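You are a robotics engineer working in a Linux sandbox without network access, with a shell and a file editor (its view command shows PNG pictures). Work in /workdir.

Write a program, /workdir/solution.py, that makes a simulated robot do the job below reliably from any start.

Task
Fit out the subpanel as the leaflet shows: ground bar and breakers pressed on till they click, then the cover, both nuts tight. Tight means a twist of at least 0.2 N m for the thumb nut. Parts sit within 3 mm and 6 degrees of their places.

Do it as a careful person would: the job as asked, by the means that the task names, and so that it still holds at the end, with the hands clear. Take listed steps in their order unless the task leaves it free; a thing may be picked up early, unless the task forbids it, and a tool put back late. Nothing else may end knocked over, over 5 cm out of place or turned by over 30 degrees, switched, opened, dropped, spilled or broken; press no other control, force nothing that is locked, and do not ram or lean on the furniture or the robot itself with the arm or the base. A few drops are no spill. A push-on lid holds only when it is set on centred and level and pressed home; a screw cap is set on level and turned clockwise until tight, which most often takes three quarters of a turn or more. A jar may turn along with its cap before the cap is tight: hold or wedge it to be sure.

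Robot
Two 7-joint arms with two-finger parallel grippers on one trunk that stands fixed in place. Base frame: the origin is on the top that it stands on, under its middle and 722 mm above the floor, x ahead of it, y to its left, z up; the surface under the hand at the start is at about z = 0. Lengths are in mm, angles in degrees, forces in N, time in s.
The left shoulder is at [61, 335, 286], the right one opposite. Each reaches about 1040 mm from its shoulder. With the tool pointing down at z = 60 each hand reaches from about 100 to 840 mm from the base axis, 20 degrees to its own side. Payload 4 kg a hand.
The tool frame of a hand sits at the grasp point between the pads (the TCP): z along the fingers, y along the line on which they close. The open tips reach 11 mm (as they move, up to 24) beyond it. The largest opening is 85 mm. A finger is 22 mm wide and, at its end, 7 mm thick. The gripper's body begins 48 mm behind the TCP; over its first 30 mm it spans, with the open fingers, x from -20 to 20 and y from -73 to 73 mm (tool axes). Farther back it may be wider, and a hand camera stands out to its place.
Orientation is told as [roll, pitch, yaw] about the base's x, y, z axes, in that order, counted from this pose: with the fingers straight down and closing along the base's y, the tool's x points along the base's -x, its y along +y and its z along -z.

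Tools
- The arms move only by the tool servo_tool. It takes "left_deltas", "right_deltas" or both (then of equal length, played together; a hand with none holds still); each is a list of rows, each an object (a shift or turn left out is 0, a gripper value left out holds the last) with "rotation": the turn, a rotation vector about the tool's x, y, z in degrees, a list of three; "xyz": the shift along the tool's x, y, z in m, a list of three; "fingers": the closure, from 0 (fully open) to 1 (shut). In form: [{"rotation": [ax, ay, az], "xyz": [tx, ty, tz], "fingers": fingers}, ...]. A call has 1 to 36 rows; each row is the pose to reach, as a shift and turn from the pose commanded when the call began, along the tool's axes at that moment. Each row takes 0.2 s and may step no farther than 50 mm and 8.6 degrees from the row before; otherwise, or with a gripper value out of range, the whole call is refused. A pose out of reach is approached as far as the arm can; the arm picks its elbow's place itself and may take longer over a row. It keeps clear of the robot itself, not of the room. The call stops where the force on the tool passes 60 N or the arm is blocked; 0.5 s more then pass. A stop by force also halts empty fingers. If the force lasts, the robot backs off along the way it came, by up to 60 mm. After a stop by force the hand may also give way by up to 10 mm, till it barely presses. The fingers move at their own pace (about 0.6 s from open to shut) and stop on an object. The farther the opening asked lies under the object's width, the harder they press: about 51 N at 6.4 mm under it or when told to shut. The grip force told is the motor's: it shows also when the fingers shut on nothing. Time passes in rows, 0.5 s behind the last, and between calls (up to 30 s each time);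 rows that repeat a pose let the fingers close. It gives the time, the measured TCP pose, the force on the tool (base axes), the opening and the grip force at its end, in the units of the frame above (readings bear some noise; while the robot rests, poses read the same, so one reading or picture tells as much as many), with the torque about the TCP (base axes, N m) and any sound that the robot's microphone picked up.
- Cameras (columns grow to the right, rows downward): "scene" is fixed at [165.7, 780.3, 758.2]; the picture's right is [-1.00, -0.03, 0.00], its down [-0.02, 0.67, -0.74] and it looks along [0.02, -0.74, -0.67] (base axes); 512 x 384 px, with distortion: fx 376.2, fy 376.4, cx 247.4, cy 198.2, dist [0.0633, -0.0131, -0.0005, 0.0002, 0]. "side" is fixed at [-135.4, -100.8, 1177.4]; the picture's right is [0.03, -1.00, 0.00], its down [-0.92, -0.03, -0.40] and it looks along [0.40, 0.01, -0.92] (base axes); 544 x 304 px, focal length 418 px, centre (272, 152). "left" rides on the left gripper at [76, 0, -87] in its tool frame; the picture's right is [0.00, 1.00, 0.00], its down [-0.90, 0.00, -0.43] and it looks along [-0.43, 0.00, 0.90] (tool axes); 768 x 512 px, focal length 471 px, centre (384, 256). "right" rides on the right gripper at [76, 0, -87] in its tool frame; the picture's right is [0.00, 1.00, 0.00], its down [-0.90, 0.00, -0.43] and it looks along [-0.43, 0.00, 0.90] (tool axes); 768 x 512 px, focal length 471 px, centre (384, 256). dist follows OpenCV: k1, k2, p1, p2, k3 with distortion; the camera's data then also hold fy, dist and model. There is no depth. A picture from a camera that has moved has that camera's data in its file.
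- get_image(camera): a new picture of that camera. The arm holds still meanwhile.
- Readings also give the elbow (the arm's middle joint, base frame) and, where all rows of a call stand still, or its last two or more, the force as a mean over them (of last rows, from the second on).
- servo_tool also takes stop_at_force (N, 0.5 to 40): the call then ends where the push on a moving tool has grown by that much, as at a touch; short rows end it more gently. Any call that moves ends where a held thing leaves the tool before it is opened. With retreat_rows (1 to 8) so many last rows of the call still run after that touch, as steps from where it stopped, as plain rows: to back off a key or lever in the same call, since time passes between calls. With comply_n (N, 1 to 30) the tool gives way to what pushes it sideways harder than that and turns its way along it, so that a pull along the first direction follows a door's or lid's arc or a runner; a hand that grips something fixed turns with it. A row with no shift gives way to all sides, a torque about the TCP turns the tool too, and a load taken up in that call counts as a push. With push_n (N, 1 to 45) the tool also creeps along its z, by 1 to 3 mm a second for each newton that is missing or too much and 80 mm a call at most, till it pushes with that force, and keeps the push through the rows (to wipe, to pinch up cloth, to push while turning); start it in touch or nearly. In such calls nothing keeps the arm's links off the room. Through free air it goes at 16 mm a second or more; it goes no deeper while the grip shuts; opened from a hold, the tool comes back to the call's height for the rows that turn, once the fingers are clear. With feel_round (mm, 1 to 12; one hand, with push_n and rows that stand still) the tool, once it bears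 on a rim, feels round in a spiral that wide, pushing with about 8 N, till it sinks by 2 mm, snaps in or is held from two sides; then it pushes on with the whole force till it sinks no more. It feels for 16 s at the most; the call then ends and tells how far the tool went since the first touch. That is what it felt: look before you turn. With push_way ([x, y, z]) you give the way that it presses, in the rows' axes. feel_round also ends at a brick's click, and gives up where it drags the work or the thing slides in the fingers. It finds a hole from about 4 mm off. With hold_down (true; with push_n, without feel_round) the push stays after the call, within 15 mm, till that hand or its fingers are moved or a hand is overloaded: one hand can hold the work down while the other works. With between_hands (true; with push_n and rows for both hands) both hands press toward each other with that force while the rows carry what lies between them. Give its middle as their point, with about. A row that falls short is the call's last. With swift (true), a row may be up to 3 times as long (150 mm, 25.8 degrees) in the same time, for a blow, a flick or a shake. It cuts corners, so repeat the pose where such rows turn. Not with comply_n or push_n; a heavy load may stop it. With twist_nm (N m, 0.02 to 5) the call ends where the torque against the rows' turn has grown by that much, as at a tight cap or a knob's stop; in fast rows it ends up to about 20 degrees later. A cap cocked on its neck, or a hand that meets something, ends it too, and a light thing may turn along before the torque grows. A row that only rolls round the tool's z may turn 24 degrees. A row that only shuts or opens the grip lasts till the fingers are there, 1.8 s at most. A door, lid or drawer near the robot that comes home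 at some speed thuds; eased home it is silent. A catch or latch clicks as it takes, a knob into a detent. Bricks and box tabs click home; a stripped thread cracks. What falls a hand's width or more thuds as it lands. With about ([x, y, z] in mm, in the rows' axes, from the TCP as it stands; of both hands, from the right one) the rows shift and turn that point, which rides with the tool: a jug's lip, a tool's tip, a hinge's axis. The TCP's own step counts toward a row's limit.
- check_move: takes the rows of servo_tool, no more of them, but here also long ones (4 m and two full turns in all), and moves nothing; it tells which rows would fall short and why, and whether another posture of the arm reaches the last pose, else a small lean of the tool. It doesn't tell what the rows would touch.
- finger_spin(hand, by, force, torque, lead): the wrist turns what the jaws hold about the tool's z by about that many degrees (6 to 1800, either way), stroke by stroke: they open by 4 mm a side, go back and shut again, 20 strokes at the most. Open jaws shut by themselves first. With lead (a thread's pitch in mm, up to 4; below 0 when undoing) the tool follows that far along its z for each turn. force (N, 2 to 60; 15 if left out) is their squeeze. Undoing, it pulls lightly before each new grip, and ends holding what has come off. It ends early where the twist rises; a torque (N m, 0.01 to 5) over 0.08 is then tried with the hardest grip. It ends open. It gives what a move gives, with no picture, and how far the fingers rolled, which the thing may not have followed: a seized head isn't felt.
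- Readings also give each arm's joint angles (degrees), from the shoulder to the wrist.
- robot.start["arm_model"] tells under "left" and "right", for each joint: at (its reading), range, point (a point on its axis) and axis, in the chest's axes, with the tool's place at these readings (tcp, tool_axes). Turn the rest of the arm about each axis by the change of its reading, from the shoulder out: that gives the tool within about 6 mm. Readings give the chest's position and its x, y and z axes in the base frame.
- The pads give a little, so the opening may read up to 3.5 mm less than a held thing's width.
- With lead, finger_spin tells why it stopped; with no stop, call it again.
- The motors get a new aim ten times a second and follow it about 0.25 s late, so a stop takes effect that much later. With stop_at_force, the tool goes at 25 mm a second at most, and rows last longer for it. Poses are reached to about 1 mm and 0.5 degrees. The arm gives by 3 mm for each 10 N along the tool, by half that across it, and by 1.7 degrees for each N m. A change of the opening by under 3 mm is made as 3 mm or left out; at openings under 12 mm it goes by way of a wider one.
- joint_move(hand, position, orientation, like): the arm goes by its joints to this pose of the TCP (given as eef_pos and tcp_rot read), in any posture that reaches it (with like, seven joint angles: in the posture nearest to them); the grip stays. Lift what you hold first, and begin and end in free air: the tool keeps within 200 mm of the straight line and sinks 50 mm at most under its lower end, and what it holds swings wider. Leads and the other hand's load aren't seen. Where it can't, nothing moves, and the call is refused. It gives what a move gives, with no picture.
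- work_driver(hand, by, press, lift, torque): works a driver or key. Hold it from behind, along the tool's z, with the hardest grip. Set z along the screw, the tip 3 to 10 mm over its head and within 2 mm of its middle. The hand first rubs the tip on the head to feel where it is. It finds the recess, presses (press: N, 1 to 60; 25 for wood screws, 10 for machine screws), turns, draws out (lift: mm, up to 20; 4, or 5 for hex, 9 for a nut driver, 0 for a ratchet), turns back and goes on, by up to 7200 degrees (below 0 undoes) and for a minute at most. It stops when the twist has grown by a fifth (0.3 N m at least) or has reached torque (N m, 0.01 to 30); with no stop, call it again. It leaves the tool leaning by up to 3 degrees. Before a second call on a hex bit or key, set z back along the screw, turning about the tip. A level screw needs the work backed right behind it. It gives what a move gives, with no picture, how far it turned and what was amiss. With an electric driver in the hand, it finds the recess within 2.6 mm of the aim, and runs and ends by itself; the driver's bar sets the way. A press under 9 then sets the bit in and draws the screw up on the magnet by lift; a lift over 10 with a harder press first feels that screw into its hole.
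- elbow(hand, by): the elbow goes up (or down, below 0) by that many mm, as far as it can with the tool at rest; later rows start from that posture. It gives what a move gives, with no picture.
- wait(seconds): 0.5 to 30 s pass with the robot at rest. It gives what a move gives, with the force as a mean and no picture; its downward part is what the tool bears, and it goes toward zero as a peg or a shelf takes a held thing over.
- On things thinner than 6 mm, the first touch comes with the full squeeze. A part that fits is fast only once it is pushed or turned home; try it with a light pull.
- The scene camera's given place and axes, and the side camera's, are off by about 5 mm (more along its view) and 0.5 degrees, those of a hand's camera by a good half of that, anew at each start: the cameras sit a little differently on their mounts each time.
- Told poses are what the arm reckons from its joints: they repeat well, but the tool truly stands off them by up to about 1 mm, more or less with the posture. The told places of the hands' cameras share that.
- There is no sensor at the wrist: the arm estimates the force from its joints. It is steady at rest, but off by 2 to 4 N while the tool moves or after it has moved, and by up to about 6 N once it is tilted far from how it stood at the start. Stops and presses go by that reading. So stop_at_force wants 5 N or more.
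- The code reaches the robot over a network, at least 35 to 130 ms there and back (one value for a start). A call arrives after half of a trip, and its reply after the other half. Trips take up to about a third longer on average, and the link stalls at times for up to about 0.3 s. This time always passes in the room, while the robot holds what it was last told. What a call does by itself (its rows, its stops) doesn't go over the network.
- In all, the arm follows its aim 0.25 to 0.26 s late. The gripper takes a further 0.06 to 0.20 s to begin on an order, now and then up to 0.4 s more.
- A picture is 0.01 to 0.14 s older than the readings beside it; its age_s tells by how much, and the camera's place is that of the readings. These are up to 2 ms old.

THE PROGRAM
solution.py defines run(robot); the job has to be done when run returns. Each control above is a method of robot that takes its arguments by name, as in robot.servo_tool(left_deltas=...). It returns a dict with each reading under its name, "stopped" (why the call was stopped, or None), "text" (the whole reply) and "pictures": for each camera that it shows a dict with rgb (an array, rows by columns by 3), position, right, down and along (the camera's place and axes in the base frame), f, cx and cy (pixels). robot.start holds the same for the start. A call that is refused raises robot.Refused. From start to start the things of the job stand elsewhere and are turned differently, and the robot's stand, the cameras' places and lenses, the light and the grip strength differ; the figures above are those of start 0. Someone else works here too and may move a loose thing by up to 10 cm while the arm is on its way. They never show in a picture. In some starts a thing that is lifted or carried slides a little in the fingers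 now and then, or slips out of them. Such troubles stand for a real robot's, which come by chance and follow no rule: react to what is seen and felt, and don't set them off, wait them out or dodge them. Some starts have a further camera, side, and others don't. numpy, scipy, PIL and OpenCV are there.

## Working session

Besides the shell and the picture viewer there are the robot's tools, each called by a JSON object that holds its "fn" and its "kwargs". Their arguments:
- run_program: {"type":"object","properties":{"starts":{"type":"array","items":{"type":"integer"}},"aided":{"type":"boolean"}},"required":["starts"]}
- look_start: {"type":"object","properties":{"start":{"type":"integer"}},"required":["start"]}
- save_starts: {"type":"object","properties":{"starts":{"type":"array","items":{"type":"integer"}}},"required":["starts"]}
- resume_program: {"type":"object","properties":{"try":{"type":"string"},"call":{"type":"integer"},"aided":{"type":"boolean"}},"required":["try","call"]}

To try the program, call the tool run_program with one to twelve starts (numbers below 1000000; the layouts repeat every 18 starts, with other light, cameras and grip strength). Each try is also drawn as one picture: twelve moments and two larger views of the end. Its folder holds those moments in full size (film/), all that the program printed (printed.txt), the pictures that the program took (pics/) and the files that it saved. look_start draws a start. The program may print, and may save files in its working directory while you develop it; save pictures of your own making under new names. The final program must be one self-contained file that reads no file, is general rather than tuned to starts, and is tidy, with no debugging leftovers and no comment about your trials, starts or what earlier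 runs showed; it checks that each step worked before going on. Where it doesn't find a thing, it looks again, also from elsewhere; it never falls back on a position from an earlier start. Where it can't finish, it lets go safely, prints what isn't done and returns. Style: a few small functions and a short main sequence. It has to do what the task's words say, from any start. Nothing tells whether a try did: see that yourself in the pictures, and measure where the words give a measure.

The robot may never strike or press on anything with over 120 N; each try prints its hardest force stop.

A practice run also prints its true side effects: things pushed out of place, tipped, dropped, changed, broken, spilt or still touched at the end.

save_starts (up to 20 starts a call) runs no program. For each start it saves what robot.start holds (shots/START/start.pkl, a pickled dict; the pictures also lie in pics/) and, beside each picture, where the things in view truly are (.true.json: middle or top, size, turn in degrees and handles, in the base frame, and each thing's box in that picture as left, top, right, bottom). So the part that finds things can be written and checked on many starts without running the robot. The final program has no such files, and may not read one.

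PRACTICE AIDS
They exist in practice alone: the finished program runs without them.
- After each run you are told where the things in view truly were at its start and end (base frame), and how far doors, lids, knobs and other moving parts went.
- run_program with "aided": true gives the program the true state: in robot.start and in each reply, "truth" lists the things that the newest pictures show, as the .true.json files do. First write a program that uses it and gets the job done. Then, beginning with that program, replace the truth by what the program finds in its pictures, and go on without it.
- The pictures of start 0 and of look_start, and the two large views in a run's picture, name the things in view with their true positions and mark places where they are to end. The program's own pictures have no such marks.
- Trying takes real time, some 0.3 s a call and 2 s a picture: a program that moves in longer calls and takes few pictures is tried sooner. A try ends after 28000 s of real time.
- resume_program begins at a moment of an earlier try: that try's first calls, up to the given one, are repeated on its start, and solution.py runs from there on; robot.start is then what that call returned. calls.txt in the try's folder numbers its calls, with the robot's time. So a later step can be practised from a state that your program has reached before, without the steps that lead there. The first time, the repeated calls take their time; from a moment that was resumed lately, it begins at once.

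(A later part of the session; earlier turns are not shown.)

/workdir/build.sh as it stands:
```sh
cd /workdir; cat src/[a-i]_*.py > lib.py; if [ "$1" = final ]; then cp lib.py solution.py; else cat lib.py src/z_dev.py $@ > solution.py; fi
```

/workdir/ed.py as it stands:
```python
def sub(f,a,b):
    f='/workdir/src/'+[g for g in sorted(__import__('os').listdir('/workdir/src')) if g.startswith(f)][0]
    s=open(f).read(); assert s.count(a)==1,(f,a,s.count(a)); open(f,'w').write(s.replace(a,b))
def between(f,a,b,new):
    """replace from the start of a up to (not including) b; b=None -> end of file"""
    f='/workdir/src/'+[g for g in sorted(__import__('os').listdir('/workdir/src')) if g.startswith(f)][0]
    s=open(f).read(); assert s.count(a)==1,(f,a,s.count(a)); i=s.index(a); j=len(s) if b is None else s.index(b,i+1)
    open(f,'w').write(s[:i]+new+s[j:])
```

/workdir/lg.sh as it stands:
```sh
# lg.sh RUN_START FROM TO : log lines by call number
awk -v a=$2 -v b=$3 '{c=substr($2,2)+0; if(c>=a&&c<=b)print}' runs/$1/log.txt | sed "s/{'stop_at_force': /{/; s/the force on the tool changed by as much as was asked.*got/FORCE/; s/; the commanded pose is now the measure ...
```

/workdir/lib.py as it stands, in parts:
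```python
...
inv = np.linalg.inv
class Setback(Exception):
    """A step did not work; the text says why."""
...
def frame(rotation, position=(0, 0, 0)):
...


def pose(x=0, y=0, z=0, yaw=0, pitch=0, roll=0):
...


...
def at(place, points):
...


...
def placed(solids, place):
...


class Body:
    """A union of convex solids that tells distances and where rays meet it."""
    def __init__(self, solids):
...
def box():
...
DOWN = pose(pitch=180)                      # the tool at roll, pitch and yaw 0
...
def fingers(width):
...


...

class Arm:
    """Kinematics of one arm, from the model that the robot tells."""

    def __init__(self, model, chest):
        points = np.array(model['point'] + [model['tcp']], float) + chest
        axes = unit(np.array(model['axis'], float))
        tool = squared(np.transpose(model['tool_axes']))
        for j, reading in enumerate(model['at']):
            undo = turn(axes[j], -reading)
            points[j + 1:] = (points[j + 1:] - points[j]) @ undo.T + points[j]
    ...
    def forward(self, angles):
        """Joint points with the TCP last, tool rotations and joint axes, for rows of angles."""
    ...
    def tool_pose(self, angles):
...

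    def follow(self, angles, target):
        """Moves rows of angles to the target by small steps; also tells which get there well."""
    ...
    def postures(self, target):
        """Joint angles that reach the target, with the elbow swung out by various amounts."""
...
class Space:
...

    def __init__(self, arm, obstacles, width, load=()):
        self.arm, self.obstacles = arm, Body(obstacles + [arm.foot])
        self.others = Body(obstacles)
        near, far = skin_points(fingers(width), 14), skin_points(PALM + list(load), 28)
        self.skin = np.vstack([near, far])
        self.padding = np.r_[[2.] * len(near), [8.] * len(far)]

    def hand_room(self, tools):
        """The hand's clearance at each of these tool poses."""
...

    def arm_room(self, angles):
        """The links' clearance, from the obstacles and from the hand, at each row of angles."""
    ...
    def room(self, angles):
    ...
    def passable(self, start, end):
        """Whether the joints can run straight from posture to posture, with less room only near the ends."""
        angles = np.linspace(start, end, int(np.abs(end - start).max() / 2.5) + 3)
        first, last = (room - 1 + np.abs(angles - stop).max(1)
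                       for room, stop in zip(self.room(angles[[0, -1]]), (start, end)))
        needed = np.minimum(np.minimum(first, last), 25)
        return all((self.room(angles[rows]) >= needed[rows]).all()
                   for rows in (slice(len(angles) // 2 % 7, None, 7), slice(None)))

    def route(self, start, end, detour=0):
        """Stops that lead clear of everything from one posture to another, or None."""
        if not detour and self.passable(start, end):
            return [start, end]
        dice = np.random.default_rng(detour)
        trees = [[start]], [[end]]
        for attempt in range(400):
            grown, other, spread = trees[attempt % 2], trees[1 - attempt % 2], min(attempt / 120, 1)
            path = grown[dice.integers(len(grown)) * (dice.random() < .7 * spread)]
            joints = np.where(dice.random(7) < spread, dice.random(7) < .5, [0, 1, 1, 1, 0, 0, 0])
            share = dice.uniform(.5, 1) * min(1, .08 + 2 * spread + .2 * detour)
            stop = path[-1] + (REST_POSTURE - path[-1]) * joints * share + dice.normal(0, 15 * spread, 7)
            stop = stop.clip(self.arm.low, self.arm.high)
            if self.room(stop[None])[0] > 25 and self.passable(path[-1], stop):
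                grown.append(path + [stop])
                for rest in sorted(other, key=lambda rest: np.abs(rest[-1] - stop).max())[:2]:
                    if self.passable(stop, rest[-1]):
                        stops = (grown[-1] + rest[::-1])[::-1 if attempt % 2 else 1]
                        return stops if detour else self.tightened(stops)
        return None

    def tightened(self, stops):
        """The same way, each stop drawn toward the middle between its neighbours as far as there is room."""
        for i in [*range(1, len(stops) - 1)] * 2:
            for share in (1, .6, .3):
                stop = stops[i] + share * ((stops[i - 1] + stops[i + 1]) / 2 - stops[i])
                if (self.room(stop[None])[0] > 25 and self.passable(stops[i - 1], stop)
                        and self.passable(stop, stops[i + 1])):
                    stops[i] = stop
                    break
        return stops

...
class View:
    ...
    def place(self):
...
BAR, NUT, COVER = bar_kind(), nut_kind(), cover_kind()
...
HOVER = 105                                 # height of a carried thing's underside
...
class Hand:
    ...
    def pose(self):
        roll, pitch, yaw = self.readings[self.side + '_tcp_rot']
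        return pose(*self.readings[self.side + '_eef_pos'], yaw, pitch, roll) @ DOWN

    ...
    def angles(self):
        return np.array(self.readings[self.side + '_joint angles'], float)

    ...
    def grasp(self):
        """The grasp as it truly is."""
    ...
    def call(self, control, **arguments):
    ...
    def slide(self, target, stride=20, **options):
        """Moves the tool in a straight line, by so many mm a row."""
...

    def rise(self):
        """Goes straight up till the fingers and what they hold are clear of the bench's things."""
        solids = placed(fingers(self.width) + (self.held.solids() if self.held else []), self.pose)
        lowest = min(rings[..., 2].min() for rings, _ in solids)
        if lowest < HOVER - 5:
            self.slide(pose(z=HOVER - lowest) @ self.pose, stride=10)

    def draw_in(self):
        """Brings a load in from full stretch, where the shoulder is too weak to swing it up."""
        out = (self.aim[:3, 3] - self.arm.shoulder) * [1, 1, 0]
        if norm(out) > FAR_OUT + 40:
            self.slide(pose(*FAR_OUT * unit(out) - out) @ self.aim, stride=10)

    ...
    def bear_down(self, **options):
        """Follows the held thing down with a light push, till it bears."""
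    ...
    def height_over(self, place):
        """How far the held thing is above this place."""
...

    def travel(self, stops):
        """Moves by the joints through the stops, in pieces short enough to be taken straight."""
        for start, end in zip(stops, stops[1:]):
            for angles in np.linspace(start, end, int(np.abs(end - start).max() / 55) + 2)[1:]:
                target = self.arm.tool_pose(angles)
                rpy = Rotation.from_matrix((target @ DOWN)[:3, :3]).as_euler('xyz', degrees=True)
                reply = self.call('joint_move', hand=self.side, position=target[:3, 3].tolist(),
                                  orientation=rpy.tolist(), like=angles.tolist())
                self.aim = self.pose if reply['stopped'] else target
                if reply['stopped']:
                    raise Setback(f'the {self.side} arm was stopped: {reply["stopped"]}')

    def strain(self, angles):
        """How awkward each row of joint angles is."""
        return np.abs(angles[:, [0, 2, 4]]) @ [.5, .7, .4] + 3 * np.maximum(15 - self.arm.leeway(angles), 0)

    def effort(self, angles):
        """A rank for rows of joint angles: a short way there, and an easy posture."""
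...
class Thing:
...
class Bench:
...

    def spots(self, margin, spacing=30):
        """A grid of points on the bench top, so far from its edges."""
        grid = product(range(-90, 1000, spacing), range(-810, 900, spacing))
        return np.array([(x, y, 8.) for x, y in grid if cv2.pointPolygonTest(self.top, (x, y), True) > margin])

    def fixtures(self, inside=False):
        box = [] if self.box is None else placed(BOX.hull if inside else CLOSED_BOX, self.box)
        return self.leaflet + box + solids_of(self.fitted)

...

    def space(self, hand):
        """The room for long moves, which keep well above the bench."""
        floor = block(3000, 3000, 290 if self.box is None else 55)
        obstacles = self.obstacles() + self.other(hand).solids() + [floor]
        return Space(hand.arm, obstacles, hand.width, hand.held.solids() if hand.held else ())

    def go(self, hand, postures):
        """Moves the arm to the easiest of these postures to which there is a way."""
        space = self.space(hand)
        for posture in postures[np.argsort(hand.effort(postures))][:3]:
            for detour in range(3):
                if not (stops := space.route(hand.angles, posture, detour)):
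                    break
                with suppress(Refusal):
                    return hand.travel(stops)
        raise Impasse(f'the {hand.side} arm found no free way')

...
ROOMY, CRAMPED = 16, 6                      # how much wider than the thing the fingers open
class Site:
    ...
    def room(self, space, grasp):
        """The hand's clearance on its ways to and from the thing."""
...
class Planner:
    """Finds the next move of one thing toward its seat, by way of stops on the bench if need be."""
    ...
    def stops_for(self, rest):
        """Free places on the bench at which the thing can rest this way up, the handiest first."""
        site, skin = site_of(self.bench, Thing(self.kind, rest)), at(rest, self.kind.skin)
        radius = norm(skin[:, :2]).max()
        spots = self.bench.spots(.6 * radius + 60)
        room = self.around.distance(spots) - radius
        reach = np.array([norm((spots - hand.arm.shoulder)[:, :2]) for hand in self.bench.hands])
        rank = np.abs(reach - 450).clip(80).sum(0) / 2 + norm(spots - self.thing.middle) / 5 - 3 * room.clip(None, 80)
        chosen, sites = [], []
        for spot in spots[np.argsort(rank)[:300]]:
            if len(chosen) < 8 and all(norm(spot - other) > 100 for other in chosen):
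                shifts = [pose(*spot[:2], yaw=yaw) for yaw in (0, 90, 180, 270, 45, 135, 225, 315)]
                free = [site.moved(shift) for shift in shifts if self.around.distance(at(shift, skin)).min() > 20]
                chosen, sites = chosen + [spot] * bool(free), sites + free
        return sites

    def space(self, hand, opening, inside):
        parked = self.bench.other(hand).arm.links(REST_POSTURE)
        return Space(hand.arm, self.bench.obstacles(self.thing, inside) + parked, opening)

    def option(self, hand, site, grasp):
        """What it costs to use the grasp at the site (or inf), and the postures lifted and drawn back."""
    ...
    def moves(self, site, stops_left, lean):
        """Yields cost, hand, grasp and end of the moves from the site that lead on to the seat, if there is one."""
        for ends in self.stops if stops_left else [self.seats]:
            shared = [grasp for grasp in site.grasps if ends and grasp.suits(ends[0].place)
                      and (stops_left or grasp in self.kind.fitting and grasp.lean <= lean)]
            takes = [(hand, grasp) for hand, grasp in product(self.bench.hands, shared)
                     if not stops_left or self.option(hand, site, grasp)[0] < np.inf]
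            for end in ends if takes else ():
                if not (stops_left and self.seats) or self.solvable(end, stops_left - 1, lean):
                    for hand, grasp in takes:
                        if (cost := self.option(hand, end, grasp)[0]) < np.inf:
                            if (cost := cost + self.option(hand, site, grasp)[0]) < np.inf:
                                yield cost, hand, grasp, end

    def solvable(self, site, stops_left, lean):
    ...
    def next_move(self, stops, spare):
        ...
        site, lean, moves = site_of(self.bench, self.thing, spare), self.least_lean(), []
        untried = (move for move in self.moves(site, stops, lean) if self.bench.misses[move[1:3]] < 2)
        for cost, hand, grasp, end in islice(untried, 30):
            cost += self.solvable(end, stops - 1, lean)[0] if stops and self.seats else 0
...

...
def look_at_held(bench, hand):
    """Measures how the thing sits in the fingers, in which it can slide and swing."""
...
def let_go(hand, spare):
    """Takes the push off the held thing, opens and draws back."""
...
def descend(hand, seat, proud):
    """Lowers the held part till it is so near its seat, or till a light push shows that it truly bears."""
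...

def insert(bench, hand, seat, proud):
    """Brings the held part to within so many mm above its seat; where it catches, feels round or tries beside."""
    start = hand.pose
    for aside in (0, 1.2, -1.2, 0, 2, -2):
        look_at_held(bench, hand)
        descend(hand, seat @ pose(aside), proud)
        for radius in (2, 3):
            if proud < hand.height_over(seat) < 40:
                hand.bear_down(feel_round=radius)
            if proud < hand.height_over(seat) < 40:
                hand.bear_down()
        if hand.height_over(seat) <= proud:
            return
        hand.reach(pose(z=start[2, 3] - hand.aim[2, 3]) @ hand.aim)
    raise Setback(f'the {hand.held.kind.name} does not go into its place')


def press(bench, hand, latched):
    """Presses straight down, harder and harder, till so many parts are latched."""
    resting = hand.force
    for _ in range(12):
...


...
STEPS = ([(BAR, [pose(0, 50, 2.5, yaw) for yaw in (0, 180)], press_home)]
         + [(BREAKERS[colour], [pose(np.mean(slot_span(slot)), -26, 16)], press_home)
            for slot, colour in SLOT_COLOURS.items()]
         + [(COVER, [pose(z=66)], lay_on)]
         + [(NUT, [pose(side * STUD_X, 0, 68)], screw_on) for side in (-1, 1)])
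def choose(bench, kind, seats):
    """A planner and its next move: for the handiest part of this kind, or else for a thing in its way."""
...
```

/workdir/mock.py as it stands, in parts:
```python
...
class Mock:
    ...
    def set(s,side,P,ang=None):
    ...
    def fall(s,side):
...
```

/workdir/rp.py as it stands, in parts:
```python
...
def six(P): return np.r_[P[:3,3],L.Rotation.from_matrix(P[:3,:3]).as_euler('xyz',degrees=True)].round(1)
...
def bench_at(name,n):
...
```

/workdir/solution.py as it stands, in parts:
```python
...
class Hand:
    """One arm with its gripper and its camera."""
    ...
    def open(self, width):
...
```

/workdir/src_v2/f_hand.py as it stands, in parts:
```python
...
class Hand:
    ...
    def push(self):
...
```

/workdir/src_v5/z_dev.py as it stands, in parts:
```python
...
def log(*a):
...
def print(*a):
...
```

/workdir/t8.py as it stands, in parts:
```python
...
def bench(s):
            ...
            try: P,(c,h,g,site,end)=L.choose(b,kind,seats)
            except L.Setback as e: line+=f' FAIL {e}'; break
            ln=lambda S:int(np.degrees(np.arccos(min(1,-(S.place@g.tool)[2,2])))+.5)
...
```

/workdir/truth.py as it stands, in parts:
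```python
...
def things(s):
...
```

```bash
cd /workdir
grep -h "ASKEW" runs/018_start*/log.txt runs/017_start*/log.txt | awk '{print $4,$5,$NF}' | sort -k3 -r | head -12 | tr '\n' ';'; echo; grep -h ASKEW runs/018_start101/log.txt | awk '$NF>.28' | cut -c1-150; sh lg.sh 018_start118 349 357 170;  grep PLAN runs/018_start119/log.txt | awk '$1>820 && $1<900' | cut -c1-180; cat askew.txt | head -12 | cut -c1-200
```

```text
15 A 0.44;20 A 0.41;20 A 0.4;20 A 0.4;20 A 0.38;20 A 0.37;20 A 0.37;20 A 0.36;20 A 0.36;15 A 0.36;15 A 0.35;20 A 0.3;
   853 c407   ASKEW 20 A 3 [279.0, -255.0, 83.0] [275.5, -270.6, 18.1, 2.0, -4.1, -90.7] 0.41
  1156 c553   ASKEW 20 A 2 [276.0, -253.0, 64.0] [281.2, -321.9, 98.5, 159.7, 46.7, -102.7] 0.38
  1201 c573   ASKEW 20 A 3 [278.0, -254.0, 83.0] [270.8, -268.3, 17.5, -1.7, -1.8, -89.9] 0.4
  1221 c581   ASKEW 20 A 3 [279.0, -255.0, 82.0] [272.3, -270.2, 13.8, -0.7, -3.0, -88.4] 0.37
  1410 c664   ASKEW 20 A 2 [282.0, -254.0, 71.0] [276.2, -265.5, 11.1, 0.8, -0.4, -89.7] 0.36
  1896 c884   ASKEW 20 A 2 [281.0, -254.0, 73.0] [277.0, -265.7, 9.1, 1.2, -1.3, -89.3] 0.37
  2397 c1112   ASKEW 20 A 3 [279.0, -254.0, 85.0] [271.8, -253.7, 13.5, -1.0, -9.4, -87.6] 0.3
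  2672 c1232   ASKEW 20 A 3 [279.0, -255.0, 83.0] [269.0, -264.8, 16.4, -4.3, 2.0, -91.4] 0.36
  2873 c1326   ASKEW 20 A 2 [282.0, -254.0, 72.0] [275.7, -265.0, 12.7, 1.7, -0.3, -90.7] 0.4
 745 c349 servo l [311.0 -208.5 153.6 -0.4 0.4 134.9] F [-0.4 1.3 -3.0] T 0.11 w 42.0 
 746 c350 servo l [311.7 -207.4 153.9 -0.4 0.3 134.9] F [-0.1 -1.0 -3.6] T 0.01 w 42.0 
 747 c351 servo l [312.0 -208.1 153.1 -0.4 0.3 134.9] F [-0.3 -0.1 -1.7] T 0.01 w 42.0 
 750 c352 servo l [311.7 -208.1 106.1 0.0 0.5 134.9] F [-0.3 0.5 -2.4] T -0.01 w 42.0 {8} 
 751 c353 servo l [311.8 -208.1 106.3 0.0 0.5 134.9] F [-0.3 0.5 -2.4] T 0.0 w 42.0 
 752 c354 servo l [312.1 -207.4 107.3 0.0 0.5 134.9] F [-0.4 -0.2 -2.7] T -0.09 w 42.0 
 754 c355 servo l [311.9 -207.7 94.5 0.0 0.4 134.9] F [0.4 -0.3 -0.3] T -0.09 w 42.0 {8} stopped in row 10 (left hand): FORCE 
 754 c355 LOWER 20 A gap 6.82 off [0.1 -0.1 6.8 -0.1 -0.1 0.0]
 755 c356 servo l [312.0 -207.9 94.4 0.0 0.4 134.9] F [-0.3 1.6 7.4] T -0.08 w 42.0 {'push_n': 10} 
 772 c357 servo l [311.4 -207.8 94.4 -0.2 0.6 133.9] F [1.6 2.2 5.9] T -0.09 w 42.0 {'push_n': 10 'feel_round': 2} ['the left tool went since the first touch: [-0.7 0.1 0
   892 c418 PLAN 20 A breaker left w42 sp16 lean 0/0 cost 58 [331.9, 60.0, 0.0, 0.0, 0.0, -0.2] -> SEAT [274.7, -318.4, 15.2, 0.1, -0.0, -90.0] cpu 0


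# ---------------------------------------------------------------- seeing a thing that lies askew, on any background

EYES = Rotation.random(150, 0).apply(Z)


@cache
def aspects(model):
    """As seen from each of the EYES: edge points, their directions, face points and how labels suit these."""
    dice, found = np.random.default_rng(0), []
    for eye in model.middle + 400 * EYES:
```

```bash
cd /workdir; cat > e.py <<'E'
from ed import *
between('i',"def insert(bench","def press(bench",'''def insert(bench, hand, seat, proud):
    """Brings the held part to within so many mm above its seat.

    It feels round where it catches on its seat, and tries beside where it catches higher up. A part
    that seems only a little too high may have slid in the fingers, so it is first looked at again.
    """
    start = hand.pose
    for attempt, aside in enumerate((0, 0, 1.2, -1.2, 2, -2)):
        look_at_held(bench, hand)
        descend(hand, seat @ pose(aside), proud)
        for feeling in ({'feel_round': 2}, {}, {'feel_round': 3}, {}):
            if (proud if attempt else 10) < hand.height_over(seat) < 40:
                hand.bear_down(**feeling)
        if hand.height_over(seat) <= proud:
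            return
        hand.lift(start[2, 3] - hand.pose[2, 3] + 6)
    raise Setback(f'the {hand.held.kind.name} does not go into its place')


''')
between('f',"    def rise(self):","    def draw_in(self):",'''    def lift(self, height):
        """Goes straight up into free air, where the aim is known again after a push."""
        self.slide(pose(z=height) @ self.pose, stride=10)
        self.aim = self.pose

    def rise(self):
        """Lifts the fingers and what they hold clear of the bench's things."""
        solids = placed(fingers(self.width) + (self.held.solids() if self.held else []), self.pose)
        lowest = min(rings[..., 2].min() for rings, _ in solids)
        if lowest < HOVER - 5:
            self.lift(HOVER - lowest)

''')
between('f','    def travel(self, stops):','    def strain(','''    def travel(self, stops):
        """Moves by the joints through the stops."""
        for angles in in_pieces(stops)[1:]:
            target = self.arm.tool_pose(angles)
            rpy = Rotation.from_matrix((target @ DOWN)[:3, :3]).as_euler('xyz', degrees=True)
            reply = self.call('joint_move', hand=self.side, position=target[:3, 3].tolist(),
                              orientation=rpy.tolist(), like=angles.tolist())
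            self.aim = self.pose if reply['stopped'] else target
            if reply['stopped']:
                raise Setback(f'the {self.side} arm was stopped: {reply["stopped"]}')

''')
sub('c','''class Arm:
''','''def in_pieces(stops, longest=55):
    """The same way by the joints, cut into pieces short enough to be taken straight."""
    return stops[:1] + [angles for start, end in zip(stops, stops[1:])
                        for angles in np.linspace(start, end, int(np.abs(end - start).max() / longest) + 2)[1:]]


class Arm:
''')
between('c','    def tightened(self, stops):',None,'''    def reroute(self, stops, i, choice):
        """Puts the first of these postures that leaves a free way in place of a stop."""
        for stop in choice:
            if (self.room(stop[None])[0] > 25 and self.passable(stops[i - 1], stop)
                    and self.passable(stop, stops[i + 1])):
                stops[i] = stop
                return

    def tightened(self, stops):
        """The same way, each stop drawn toward the middle between its neighbours as far as there is room."""
        for i in [*range(1, len(stops) - 1)] * 2:
            pull = (stops[i - 1] + stops[i + 1]) / 2 - stops[i]
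            self.reroute(stops, i, [stops[i] + share * pull for share in (1, .6, .3)])
        return stops

    def flattened(self, stops):
        """The same way, with the tool kept low and near the straight line between its ends."""
        stops = in_pieces(stops, 45)
        line = np.linspace(*(self.arm.tool_pose(stop)[:3, 3] for stop in (stops[0], stops[-1])), len(stops))
        for i in [*range(1, len(stops) - 1)] * 2:
            tool = self.arm.tool_pose(stops[i])
            pulls = ((line[i] + lift * Z - tool[:3, 3]) * share for share, lift in product((1, .5), (0, 25, 60)))
            ends = (self.arm.follow(stops[i][None], pose(*pull) @ tool) for pull in pulls if pull[2] < 5)
            self.reroute(stops, i, (angles[0] for angles, reached in ends if reached[0]))
        return stops
''')
sub('g',"return hand.travel(stops)","return hand.travel(space.flattened(stops) if hand.held and not detour else stops)")
between('g','    def spots(self, margin','    def fixtures(','''    def inset(self, point):
        """How far a point lies inside the edges of the bench top."""
        return cv2.pointPolygonTest(self.top, (float(point[0]), float(point[1])), True)

    def spots(self, margin, spacing=30):
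        """A grid of points on the bench top, so far from its edges."""
        grid = product(range(-90, 1000, spacing), range(-810, 900, spacing), [8.])
        return np.array([spot for spot in grid if self.inset(spot) > margin])

''')
sub('h',"""        chosen, sites = [], []
""","""        rank += [self.exposure(spot) for spot in spots]
        chosen, sites = [], []
""")
sub('h',"""    def space(self, hand, opening, inside):""",'''    def exposure(self, point):
        """A cost for working near the bench's edge, over which a part could fall."""
        return max(0, 260 - self.bench.inset(point))

    def space(self, hand, opening, inside):''')
sub('h',"""                                yield cost, hand, grasp, end
""","""                                yield cost + self.carry(hand, site, end, grasp), hand, grasp, end

    def carry(self, hand, site, end, grasp):
        \"\"\"A cost for the way from site to site, by how far the joints have to go and where it ends.\"\"\"
        first, last = (self.option(hand, stop, grasp)[1] for stop in (site, end))
        return .8 * np.abs(first[:, None] - last).max(2).min() + self.exposure(end.place[:3, 3])
""")
sub('h',"islice(untried, 30)","islice(untried, 60)")
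E
python e.py; sh build.sh; cat > t30.py <<'E'
"""planner + routes offline: carry statistics. usage: t30.py layouts"""
from t8 import *
import warnings; warnings.simplefilter('ignore')
FLAT=hasattr(L.Space,'flattened')
def pieces(st): return st[:1]+[a for s,e in zip(st,st[1:]) for a in np.linspace(s,e,int(np.abs(e-s).max()/55)+2)[1:]]
A=[]
for s in map(int,sys.argv[1:]):
    b=bench(s); t0=time.time(); C=[]; bad=''
    edge=lambda p:cv2.pointPolygonTest(b.top,(float(p[0]),float(p[1])),True)
    for kind,seats,_ in L.STEPS:
        for _ in range(6):
            for h in b.hands: h.readings[h.side+'_joint angles']=L.REST_POSTURE; T=h.arm.tool_pose(L.REST_POSTURE); h.readings[h.side+'_eef_pos']=T[:3,3]; h.readings[h.side+'_tcp_rot']=six(T@L.DOWN)[3:]
            try: P,(c,h,g,site,end)=L.choose(b,kind,seats)
            except L.Setback as e: bad+=f' FAIL {e}'; break
            o=P.option(h,site,g); q=o[1][h.effort(o[2]).argmin()]; h.readings[h.side+'_joint angles']=q; h.readings[h.side+'_width']=g.width
            b.loose.remove(P.thing); h.held=L.Thing(P.kind,L.inv(g.tool)); sp=b.space(h); po=P.option(h,end,g)[1]
            st=next(filter(None,(sp.route(q,p) for p in po[np.argsort(h.effort(po))][:3])),None); h.held=None
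            if st is None: bad+=f' NOWAY {kind.name[:4]}'
            else:
                st=pieces(sp.flattened(st) if FLAT else st); pts=h.arm.forward(np.vstack([np.linspace(a,e,6) for a,e in zip(st,st[1:])]))[0][:,7]
                risk=np.mean([np.exp(-max(edge(p),0)/(.9*max(p[2]-70,20))) for p in pts])*(len(st)-1)
                C.append((pts[:,2].max(),min(map(edge,pts)),len(st)-1,risk,np.degrees(np.arccos(-(end.place@g.tool)[2,2].clip(-1,1)))))
            if end in P.seats: b.fitted.append(L.Thing(kind,end.place)); break
            P.thing.place=end.place; b.loose.append(P.thing)
    C=np.array(C); A.append(C); print(s,f'{time.time()-t0:.0f}s n{len(C)} zmed {np.median(C[:,0]):.0f} zmax {C[:,0].max():.0f} edge {C[:,1].min():.0f} pieces {C[:,2].sum():.0f} risk {C[:,3].sum():.1f} lean {C[:,4].mean():.0f}',bad,flush=True)
E
mkdir -p /tmp/old; cat src_v5/[a-i]_*.py > /tmp/old/lib.py; cp t30.py t8.py rp.py data.py /tmp/old/; ln -sfn /workdir/sv /tmp/old/sv; (cd /tmp/old; timeout 550 python t30.py 1 8 11 13 16 > o.txt 2>&1) & timeout 550 python t30.py 1 8 11 13 16; wait; echo old; cat /tmp/old/o.txt
```

```text
1 133s n24 zmed 187 zmax 385 edge 177 pieces 84 risk 2.4 lean 19 
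8 113s n25 zmed 163 zmax 246 edge 132 pieces 75 risk 2.4 lean 20  NOWAY 15 A
11 45s n20 zmed 179 zmax 261 edge 163 pieces 74 risk 1.5 lean 23 
13 72s n22 zmed 191 zmax 316 edge 129 pieces 75 risk 2.2 lean 20 
16 71s n22 zmed 189 zmax 297 edge 171 pieces 81 risk 1.9 lean 20 
old
1 100s n24 zmed 199 zmax 442 edge 115 pieces 85 risk 6.5 lean 21 
8 91s n26 zmed 185 zmax 296 edge 129 pieces 85 risk 4.9 lean 21 
11 41s n20 zmed 199 zmax 381 edge 85 pieces 67 risk 3.8 lean 25 
13 62s n22 zmed 189 zmax 395 edge 119 pieces 101 risk 7.2 lean 21 
16 81s n22 zmed 189 zmax 358 edge 147 pieces 74 risk 4.8 lean 21 
```

```bash
cd /workdir; cat > t31.py <<'E'
from rp import *
import warnings,time; warnings.simplefilter('ignore')
b=bench_at('018_start119',53); h=b.hands[0]; sp=b.space(h); q=h.angles
print(q,six(h.pose),'room',sp.room(q[None]),sp.arm_room(q[None]),sp.hand_room([h.pose]))
k=h.held.kind; P=L.Planner(b,L.Thing(k,h.pose@h.held.place),[b.box@L.STEPS[4][1][0]])
po=P.option(h,P.seats[0],h.grasp())[1]; print(po.round(), sp.room(po),sp.arm_room(po))
for p in po[np.argsort(h.effort(po))][:3]:
    t=time.time(); r=sp.route(q,p); print(r and len(r),time.time()-t); print(sp.room(np.linspace(q,p,25)).round())
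E
python t31.py; grep PLAN runs/018_start119/log.txt | awk '$1>780 && $1<850' | cut -c1-180
```

```text
[ 4.9 26.7  1.1 97.2 -0.4 56.  86.5] [ 509.3  297.   177.  -179.9    0.2  -90.2] room [42.11] [83.79] [42.2]
[[ 72.  61.   0.  29.   0.  90.  19.]
 [ 77.  62.  22.  29. -19.  91.  24.]
 [ 67.  63. -22.  28.  20.  91.  13.]
 [ 82.  64.  49.  30. -43.  95.  30.]
 [ 63.  66. -49.  28.  44.  94.   7.]] [19.07 19.07 19.07 19.07 19.07] [27.43 25.66 31.7  27.4  35.49]
None 5.614997625350952
[42. 44. 45. 46. 48. 49. 49. 50. 51. 51. 52. 52. 52. 52. 52. 51. 42. 40. 39. 38. 37. 23. 17.  9. 19.]
None 5.050585985183716
[42. 43. 44. 46. 46. 47. 48. 49. 49. 50. 50. 51. 51. 51. 51. 51. 50. 41. 40. 39. 38. 31. 23.  9. 19.]
None 4.736766576766968
[42. 43. 44. 45. 46. 47. 48. 49. 49. 50. 50. 50. 50. 50. 50. 44. 40. 39. 39. 38. 36. 23. 11.  9. 19.]
   820 c394 PLAN 20 A breaker left w42 sp16 lean 0/0 cost 38 [510.0, 300.0, 0.0, 0.0, 0.0, -90.0] -> SEAT [274.7, -318.4, 15.2, 0.1, -0.0, -90.0] cpu 0
```

```bash
cd /workdir; cat > e.py <<'E'
from ed import *
sub('c','''        if not detour and self.passable(start, end):
            return [start, end]
''','''        up, down = self.over(start), self.over(end)
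        for stops in ([start, end], [start, *down, end], [start, *up, end], [start, *up, *down, end]):
            if not detour and all(map(self.passable, stops, stops[1:])):
                return stops
''')
sub('c','''    def route(self, start''','''    def over(self, stop):
        """A list with the posture that lifts the tool a little from this one, if that is free."""
        angles, reached = self.arm.follow(stop[None], pose(z=35) @ self.arm.tool_pose(stop))
        return list(angles[reached & (self.room(angles) > 20)])

    def route(self, start''')
E
python e.py; sh build.sh; python t31.py | tail -6 | grep -v "^\["; (timeout 570 python t30.py 8 0 2 3 4 5 > o1.txt 2>&1) & timeout 570 python t30.py 11 6 7 9 10 12; wait; cat o1.txt
```

```text
None 5.7753050327301025
None 5.571220397949219
None 5.110052108764648
11 50s n20 zmed 172 zmax 261 edge 163 pieces 75 risk 1.5 lean 23 
6 88s n24 zmed 162 zmax 211 edge 140 pieces 88 risk 2.1 lean 21 
7 98s n21 zmed 174 zmax 323 edge 157 pieces 77 risk 1.9 lean 17 
9 152s n25 zmed 164 zmax 211 edge 188 pieces 85 risk 1.7 lean 19 
10 118s n25 zmed 166 zmax 211 edge 121 pieces 78 risk 2.0 lean 19 
12 39s n19 zmed 171 zmax 211 edge 171 pieces 67 risk 1.6 lean 17 
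Still running in the background as job /tmp/bash_jobs.1000/777b3bb5f5b2 (pid 9660).
```

```bash
cd /workdir; cat o1.txt; cat >> t31.py <<'E'
p=po[0]
for z in (0,10,20,35,60):
    a,r=h.arm.follow(p[None],L.pose(z=z)@h.arm.tool_pose(p)); print(z,r,a.round(),sp.arm_room(a),sp.hand_room([h.arm.tool_pose(a[0])]))
print(b.hands[1].angles,six(b.hands[1].pose))
E
sed -i 's/^for p in po\[np/for p in 0*list(po) and po[np/' t31.py; python t31.py | tail -6
```

```text
8 127s n25 zmed 164 zmax 243 edge 132 pieces 81 risk 2.6 lean 20  NOWAY 15 A
0 61s n22 zmed 168 zmax 211 edge 116 pieces 77 risk 1.4 lean 21 
2 85s n23 zmed 178 zmax 234 edge 123 pieces 81 risk 2.3 lean 24 
3 91s n20 zmed 174 zmax 204 edge 119 pieces 78 risk 1.6 lean 24  NOWAY 20 A
4 82s n23 zmed 167 zmax 211 edge 138 pieces 86 risk 1.6 lean 21 
0 [ True] [[72. 61.  0. 29.  0. 90. 19.]] [27.43] [19.07]
10 [ True] [[72. 61.  0. 27.  0. 92. 19.]] [20.45] [23.39]
20 [ True] [[72. 62.  0. 25. -0. 94. 19.]] [13.65] [27.07]
35 [ True] [[72. 62.  0. 21. -0. 97. 19.]] [2.64] [42.07]
60 [False] [[ 72.  64.   1.  11.  -0. 105.  19.]] [-20.82] [55.97]
[  1.7 -25.2   0.5  75.2   0.6 109.8 119.2] [ 228.8 -328.9  578.2  162.3    9.9  118.6]
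```

```bash
cd /workdir; cat > e.py <<'E'
from ed import *
sub('c','''    def __init__(self, arm, obstacles, width, load=()):
        self.arm, self.obstacles = arm, Body(obstacles + [arm.foot])
''','''    def __init__(self, arm, obstacles, width, load=(), margin=25):
        self.arm, self.margin, self.obstacles = arm, margin, Body(obstacles + [arm.foot])
''')
sub('c',"needed = np.minimum(np.minimum(first, last), 25)","needed = np.minimum(np.minimum(first, last), self.margin)")
sub('c',"(self.room(angles) > 20)","(self.room(angles) > self.margin)")
sub('c',"if self.room(stop[None])[0] > 25 and self.passable(path[-1], stop):","if self.room(stop[None])[0] > self.margin and self.passable(path[-1], stop):")
sub('c',"if (self.room(stop[None])[0] > 25 and self.passable(stops[i - 1], stop)","if (self.room(stop[None])[0] > self.margin and self.passable(stops[i - 1], stop)")
sub('g',"    def space(self, hand):","    def space(self, hand, margin=25):")
sub('g',"hand.held.solids() if hand.held else ())","hand.held.solids() if hand.held else (), margin)")
sub('g','''        space = self.space(hand)
        for posture in postures[np.argsort(hand.effort(postures))][:3]:
''','''        spaces = [self.space(hand, margin) for margin in (25, 8)]
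        for space, posture in product(spaces, postures[np.argsort(hand.effort(postures))][:3]):
''')
E
python e.py; sh build.sh; sed -i 's/sp=b.space(h); po=/sp=b.space(h); sp8=b.space(h,8); po=/; s/st=next(filter(None,(sp.route(q,p) for p in po\[np.argsort(h.effort(po))\]\[:3\])),None); h.held=None/st,sp=next(((r,x) for x in (sp,sp8) for p in po[np.argsort(h.effort(po))][:3] if (r:=x.route(q,p))),(None,None)); h.held=None; bad+=" tight"*(sp is sp8)/' t30.py; tail -1 o1.txt; (timeout 500 python t30.py 8 14 15 > o1.txt 2>&1) & timeout 500 python t30.py 3 17 13 16; wait; cat o1.txt
```

```text
4 82s n23 zmed 167 zmax 211 edge 138 pieces 86 risk 1.6 lean 21 
3 88s n21 zmed 177 zmax 204 edge 119 pieces 81 risk 1.6 lean 23  tight
17 56s n25 zmed 177 zmax 317 edge 156 pieces 90 risk 2.8 lean 22 
13 68s n22 zmed 189 zmax 316 edge 129 pieces 80 risk 2.3 lean 20 
16 64s n22 zmed 198 zmax 297 edge 171 pieces 81 risk 2.0 lean 20 
8 135s n25 zmed 164 zmax 243 edge 132 pieces 81 risk 2.6 lean 20  NOWAY 15 A
14 60s n24 zmed 171 zmax 211 edge 122 pieces 83 risk 1.9 lean 21 
15 91s n24 zmed 182 zmax 384 edge 111 pieces 93 risk 4.8 lean 24 
```

```bash
cd /workdir; sed 's/if st is None: bad+=f. NOWAY {kind.name\[:4\]}./if st is None: print(h.side,six(site.place),six(end.place),g.width,site.spare,q.round(),po.round(),"room",sp8.arm_room(q[None]),sp8.hand_room([h.arm.tool_pose(q)]),sp8.arm_room(po),sp8.hand_room([h.arm.tool_pose(po[0])]),sp8.room(np.linspace(q,po[0],20)).round()); sys.exit()/' t30.py > t32.py; (timeout 500 python t30.py 5 1 > o1.txt 2>&1) & timeout 500 python t32.py 8; wait; cat o1.txt
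```

```text
right [362.  377.1  12.   93.8 -90.    0. ] [300.  -97.   12.2 -90.  -90.    0. ] 48 16 [ 75.  67.  -1.  27.  15.  82. 108.] [[ 36.  30.   1. 103. -11.  60. -29.]
 [ 13.  35. -34. 102.  10.  60. -49.]
 [ 59.  33.  35. 104. -28.  66. -11.]
 [ -3.  49. -65. 101.  33.  68. -73.]
 [ 76.  45.  66. 104. -44.  78.   7.]] room [47.06] [7.07] [112.74  93.51 132.82  62.27 149.88] [42.] [  7.  -6. -22.  -1.   9.  21.  27.  26.  21.  15.  14.  19.  23.  27.  27.  31.  34.  36.  39.  42.]
5 125s n23 zmed 189 zmax 250 edge 151 pieces 78 risk 2.2 lean 21 
1 127s n24 zmed 189 zmax 385 edge 177 pieces 90 risk 2.6 lean 19 
```

```bash
cd /workdir; cat > e.py <<'E'
from ed import *
between('c','    def over(self, stop):','        dice = np.random','''    def way_out(self, stop):
        """A way from this posture to a roomier one nearby, or just itself if it has room or there is none."""
        tool, shifts = self.arm.tool_pose(stop), product((0, 45, -45), (0, 45, -45), (0, 35))
        nearby = [self.arm.follow(stop[None], pose(*shift) @ tool) for shift in list(shifts)[1:]]
        nearby = np.vstack([stop] + [angles[reached] for angles, reached in nearby])
        for i in np.argsort(-self.room(nearby).clip(None, 38), kind='stable'):
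            if i == 0 or self.passable(stop, nearby[i]):
                return [stop] + [nearby[i]] * bool(i)

    def route(self, start, end, detour=0):
        """Stops that lead clear of everything from one posture to another, or None."""
        if not detour and self.passable(start, end):
            return [start, end]
        out, back = self.way_out(start), self.way_out(end)
        if not detour and self.passable(out[-1], back[-1]):
            return out + back[::-1]
''')
sub('c',"trees = [[start]], [[end]]","trees = [out], [back]")
E
python e.py; sh build.sh; (timeout 560 python t30.py 8 14 17 3 > o1.txt 2>&1) & timeout 560 python t30.py 11 10 15 16; wait; cat o1.txt
```

```text
11 56s n20 zmed 172 zmax 261 edge 163 pieces 78 risk 1.5 lean 23 
10 99s n25 zmed 170 zmax 211 edge 106 pieces 78 risk 2.0 lean 19 
15 82s n24 zmed 182 zmax 384 edge 111 pieces 95 risk 4.7 lean 24 
16 59s n22 zmed 177 zmax 297 edge 171 pieces 88 risk 2.0 lean 20 
8 103s n26 zmed 162 zmax 212 edge 132 pieces 88 risk 2.6 lean 20 
14 47s n24 zmed 164 zmax 211 edge 122 pieces 89 risk 1.8 lean 21 
17 58s n25 zmed 174 zmax 260 edge 156 pieces 94 risk 2.6 lean 22 
3 94s n21 zmed 177 zmax 207 edge 119 pieces 79 risk 1.7 lean 23  tight
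```

```bash
cd /workdir; cat > src/y_modes.py <<'E'

# dev: set some parts down askew on the box, to practise finding and retaking them
_TODO = set([(0, 8), (1, 9), (3, 10), (5, 8), (7, 9), (2, 6)][START % 6]); _rng = np.random.default_rng(START)
MAX_SETBACKS, MAX_TIME = 24, 3400
_advance = advance
def advance(bench, kind, seats, fasten):
    def misplace(bench, hand, seat):
        if len(bench.fitted) not in _TODO: return fasten(bench, hand, seat)
        _TODO.remove(len(bench.fitted)); u = _rng.uniform
        x = seat[:3, 3] + bench.box[:3, :3] @ ([-np.sign(at(inv(bench.box), seat[:3, 3])[0]) * u(15, 90), u(-60, 70), 0] if kind is NUT else [u(-30, 30), u(-25, 25) + 25 * (kind is not BAR and kind is not COVER), 0])
        tool = pose(*x[:2], hand.aim[2, 3] + 10) @ pose(yaw=u(-30, 30), pitch=u(-20, 20) * (kind is not COVER), roll=u(-20, 20) * (kind is not COVER)) @ frame(hand.aim[:3, :3])
        hand.slide(tool); hand.slide(pose(z=-110) @ hand.aim, stride=4, stop_at_force=7)
        bench.clues.append(hand.pose[:3, 3]); let_go(hand, ROOMY); log('MISPLACED', kind.name)
        raise Setback('misplaced for practice')
    return _advance(bench, kind, seats, misplace)
E
sh build.sh src/y_modes.py; (timeout 570 python mock.py 1008 0.01 0.01 2>&1 | tail -6 | cut -c1-300) & (timeout 570 python mock.py 1009 2>&1 | tail -5 | cut -c1-300); wait; grep -h "Setback\|Trace\|Error" /tmp/mock/m_start1008/log.txt /tmp/mock/m_start1009/log.txt | cut -c1-120
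```

```text
   195 c105 PRINT Setback: the ground bar does not lie as expected.
   255 c141 PRINT Setback: misplaced for practice.
   410 c238 PRINT Setback: the fingers missed the ground bar.
   564 c336 PRINT Setback: no ground bar can be reached.
   913 c565 PRINT Setback: no ground bar is to be seen.
   353 c194 PRINT Setback: misplaced for practice.
   534 c308 PRINT Setback: the fingers missed the 40 A breaker.
  1417 c827 PRINT Setback: misplaced for practice.
  2201 c1278 PRINT Setback: no thumb nut is to be seen.
```

```bash
cd /workdir
rm -rf src_v6; cp -r src src_v6; sh build.sh src/y_modes.py; python -c "import ast;ast.parse(open('solution.py').read())"; pgrep -fa mock.py; grep -c . /tmp/mock/m_start1009/log.txt; grep -h "MISPL\|ASKEW\|PLAN\|missed" /tmp/mock/m_start1009/log.txt | awk '$1>340 && $1<620' | cut -c1-170
```

```text
1878
   353 c194 MISPLACED 40 A breaker
   522 c300   ASKEW 40 A 2 [298.0, -73.0, 94.0] [308.5, -62.4, 26.8, 7.0, 15.1, -115.8] 0.54
   522 c300 PLAN 40 A breaker left w42 sp16 lean 17/0 cost 93 [308.5, -62.4, 26.8, 7.0, 15.1, -115.8] -> SEAT [276.8, -100.2, 16.1, -0.0, 0.0, -90.4] cpu 1
   534 c308 PRINT Setback: the fingers missed the 40 A breaker.
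```

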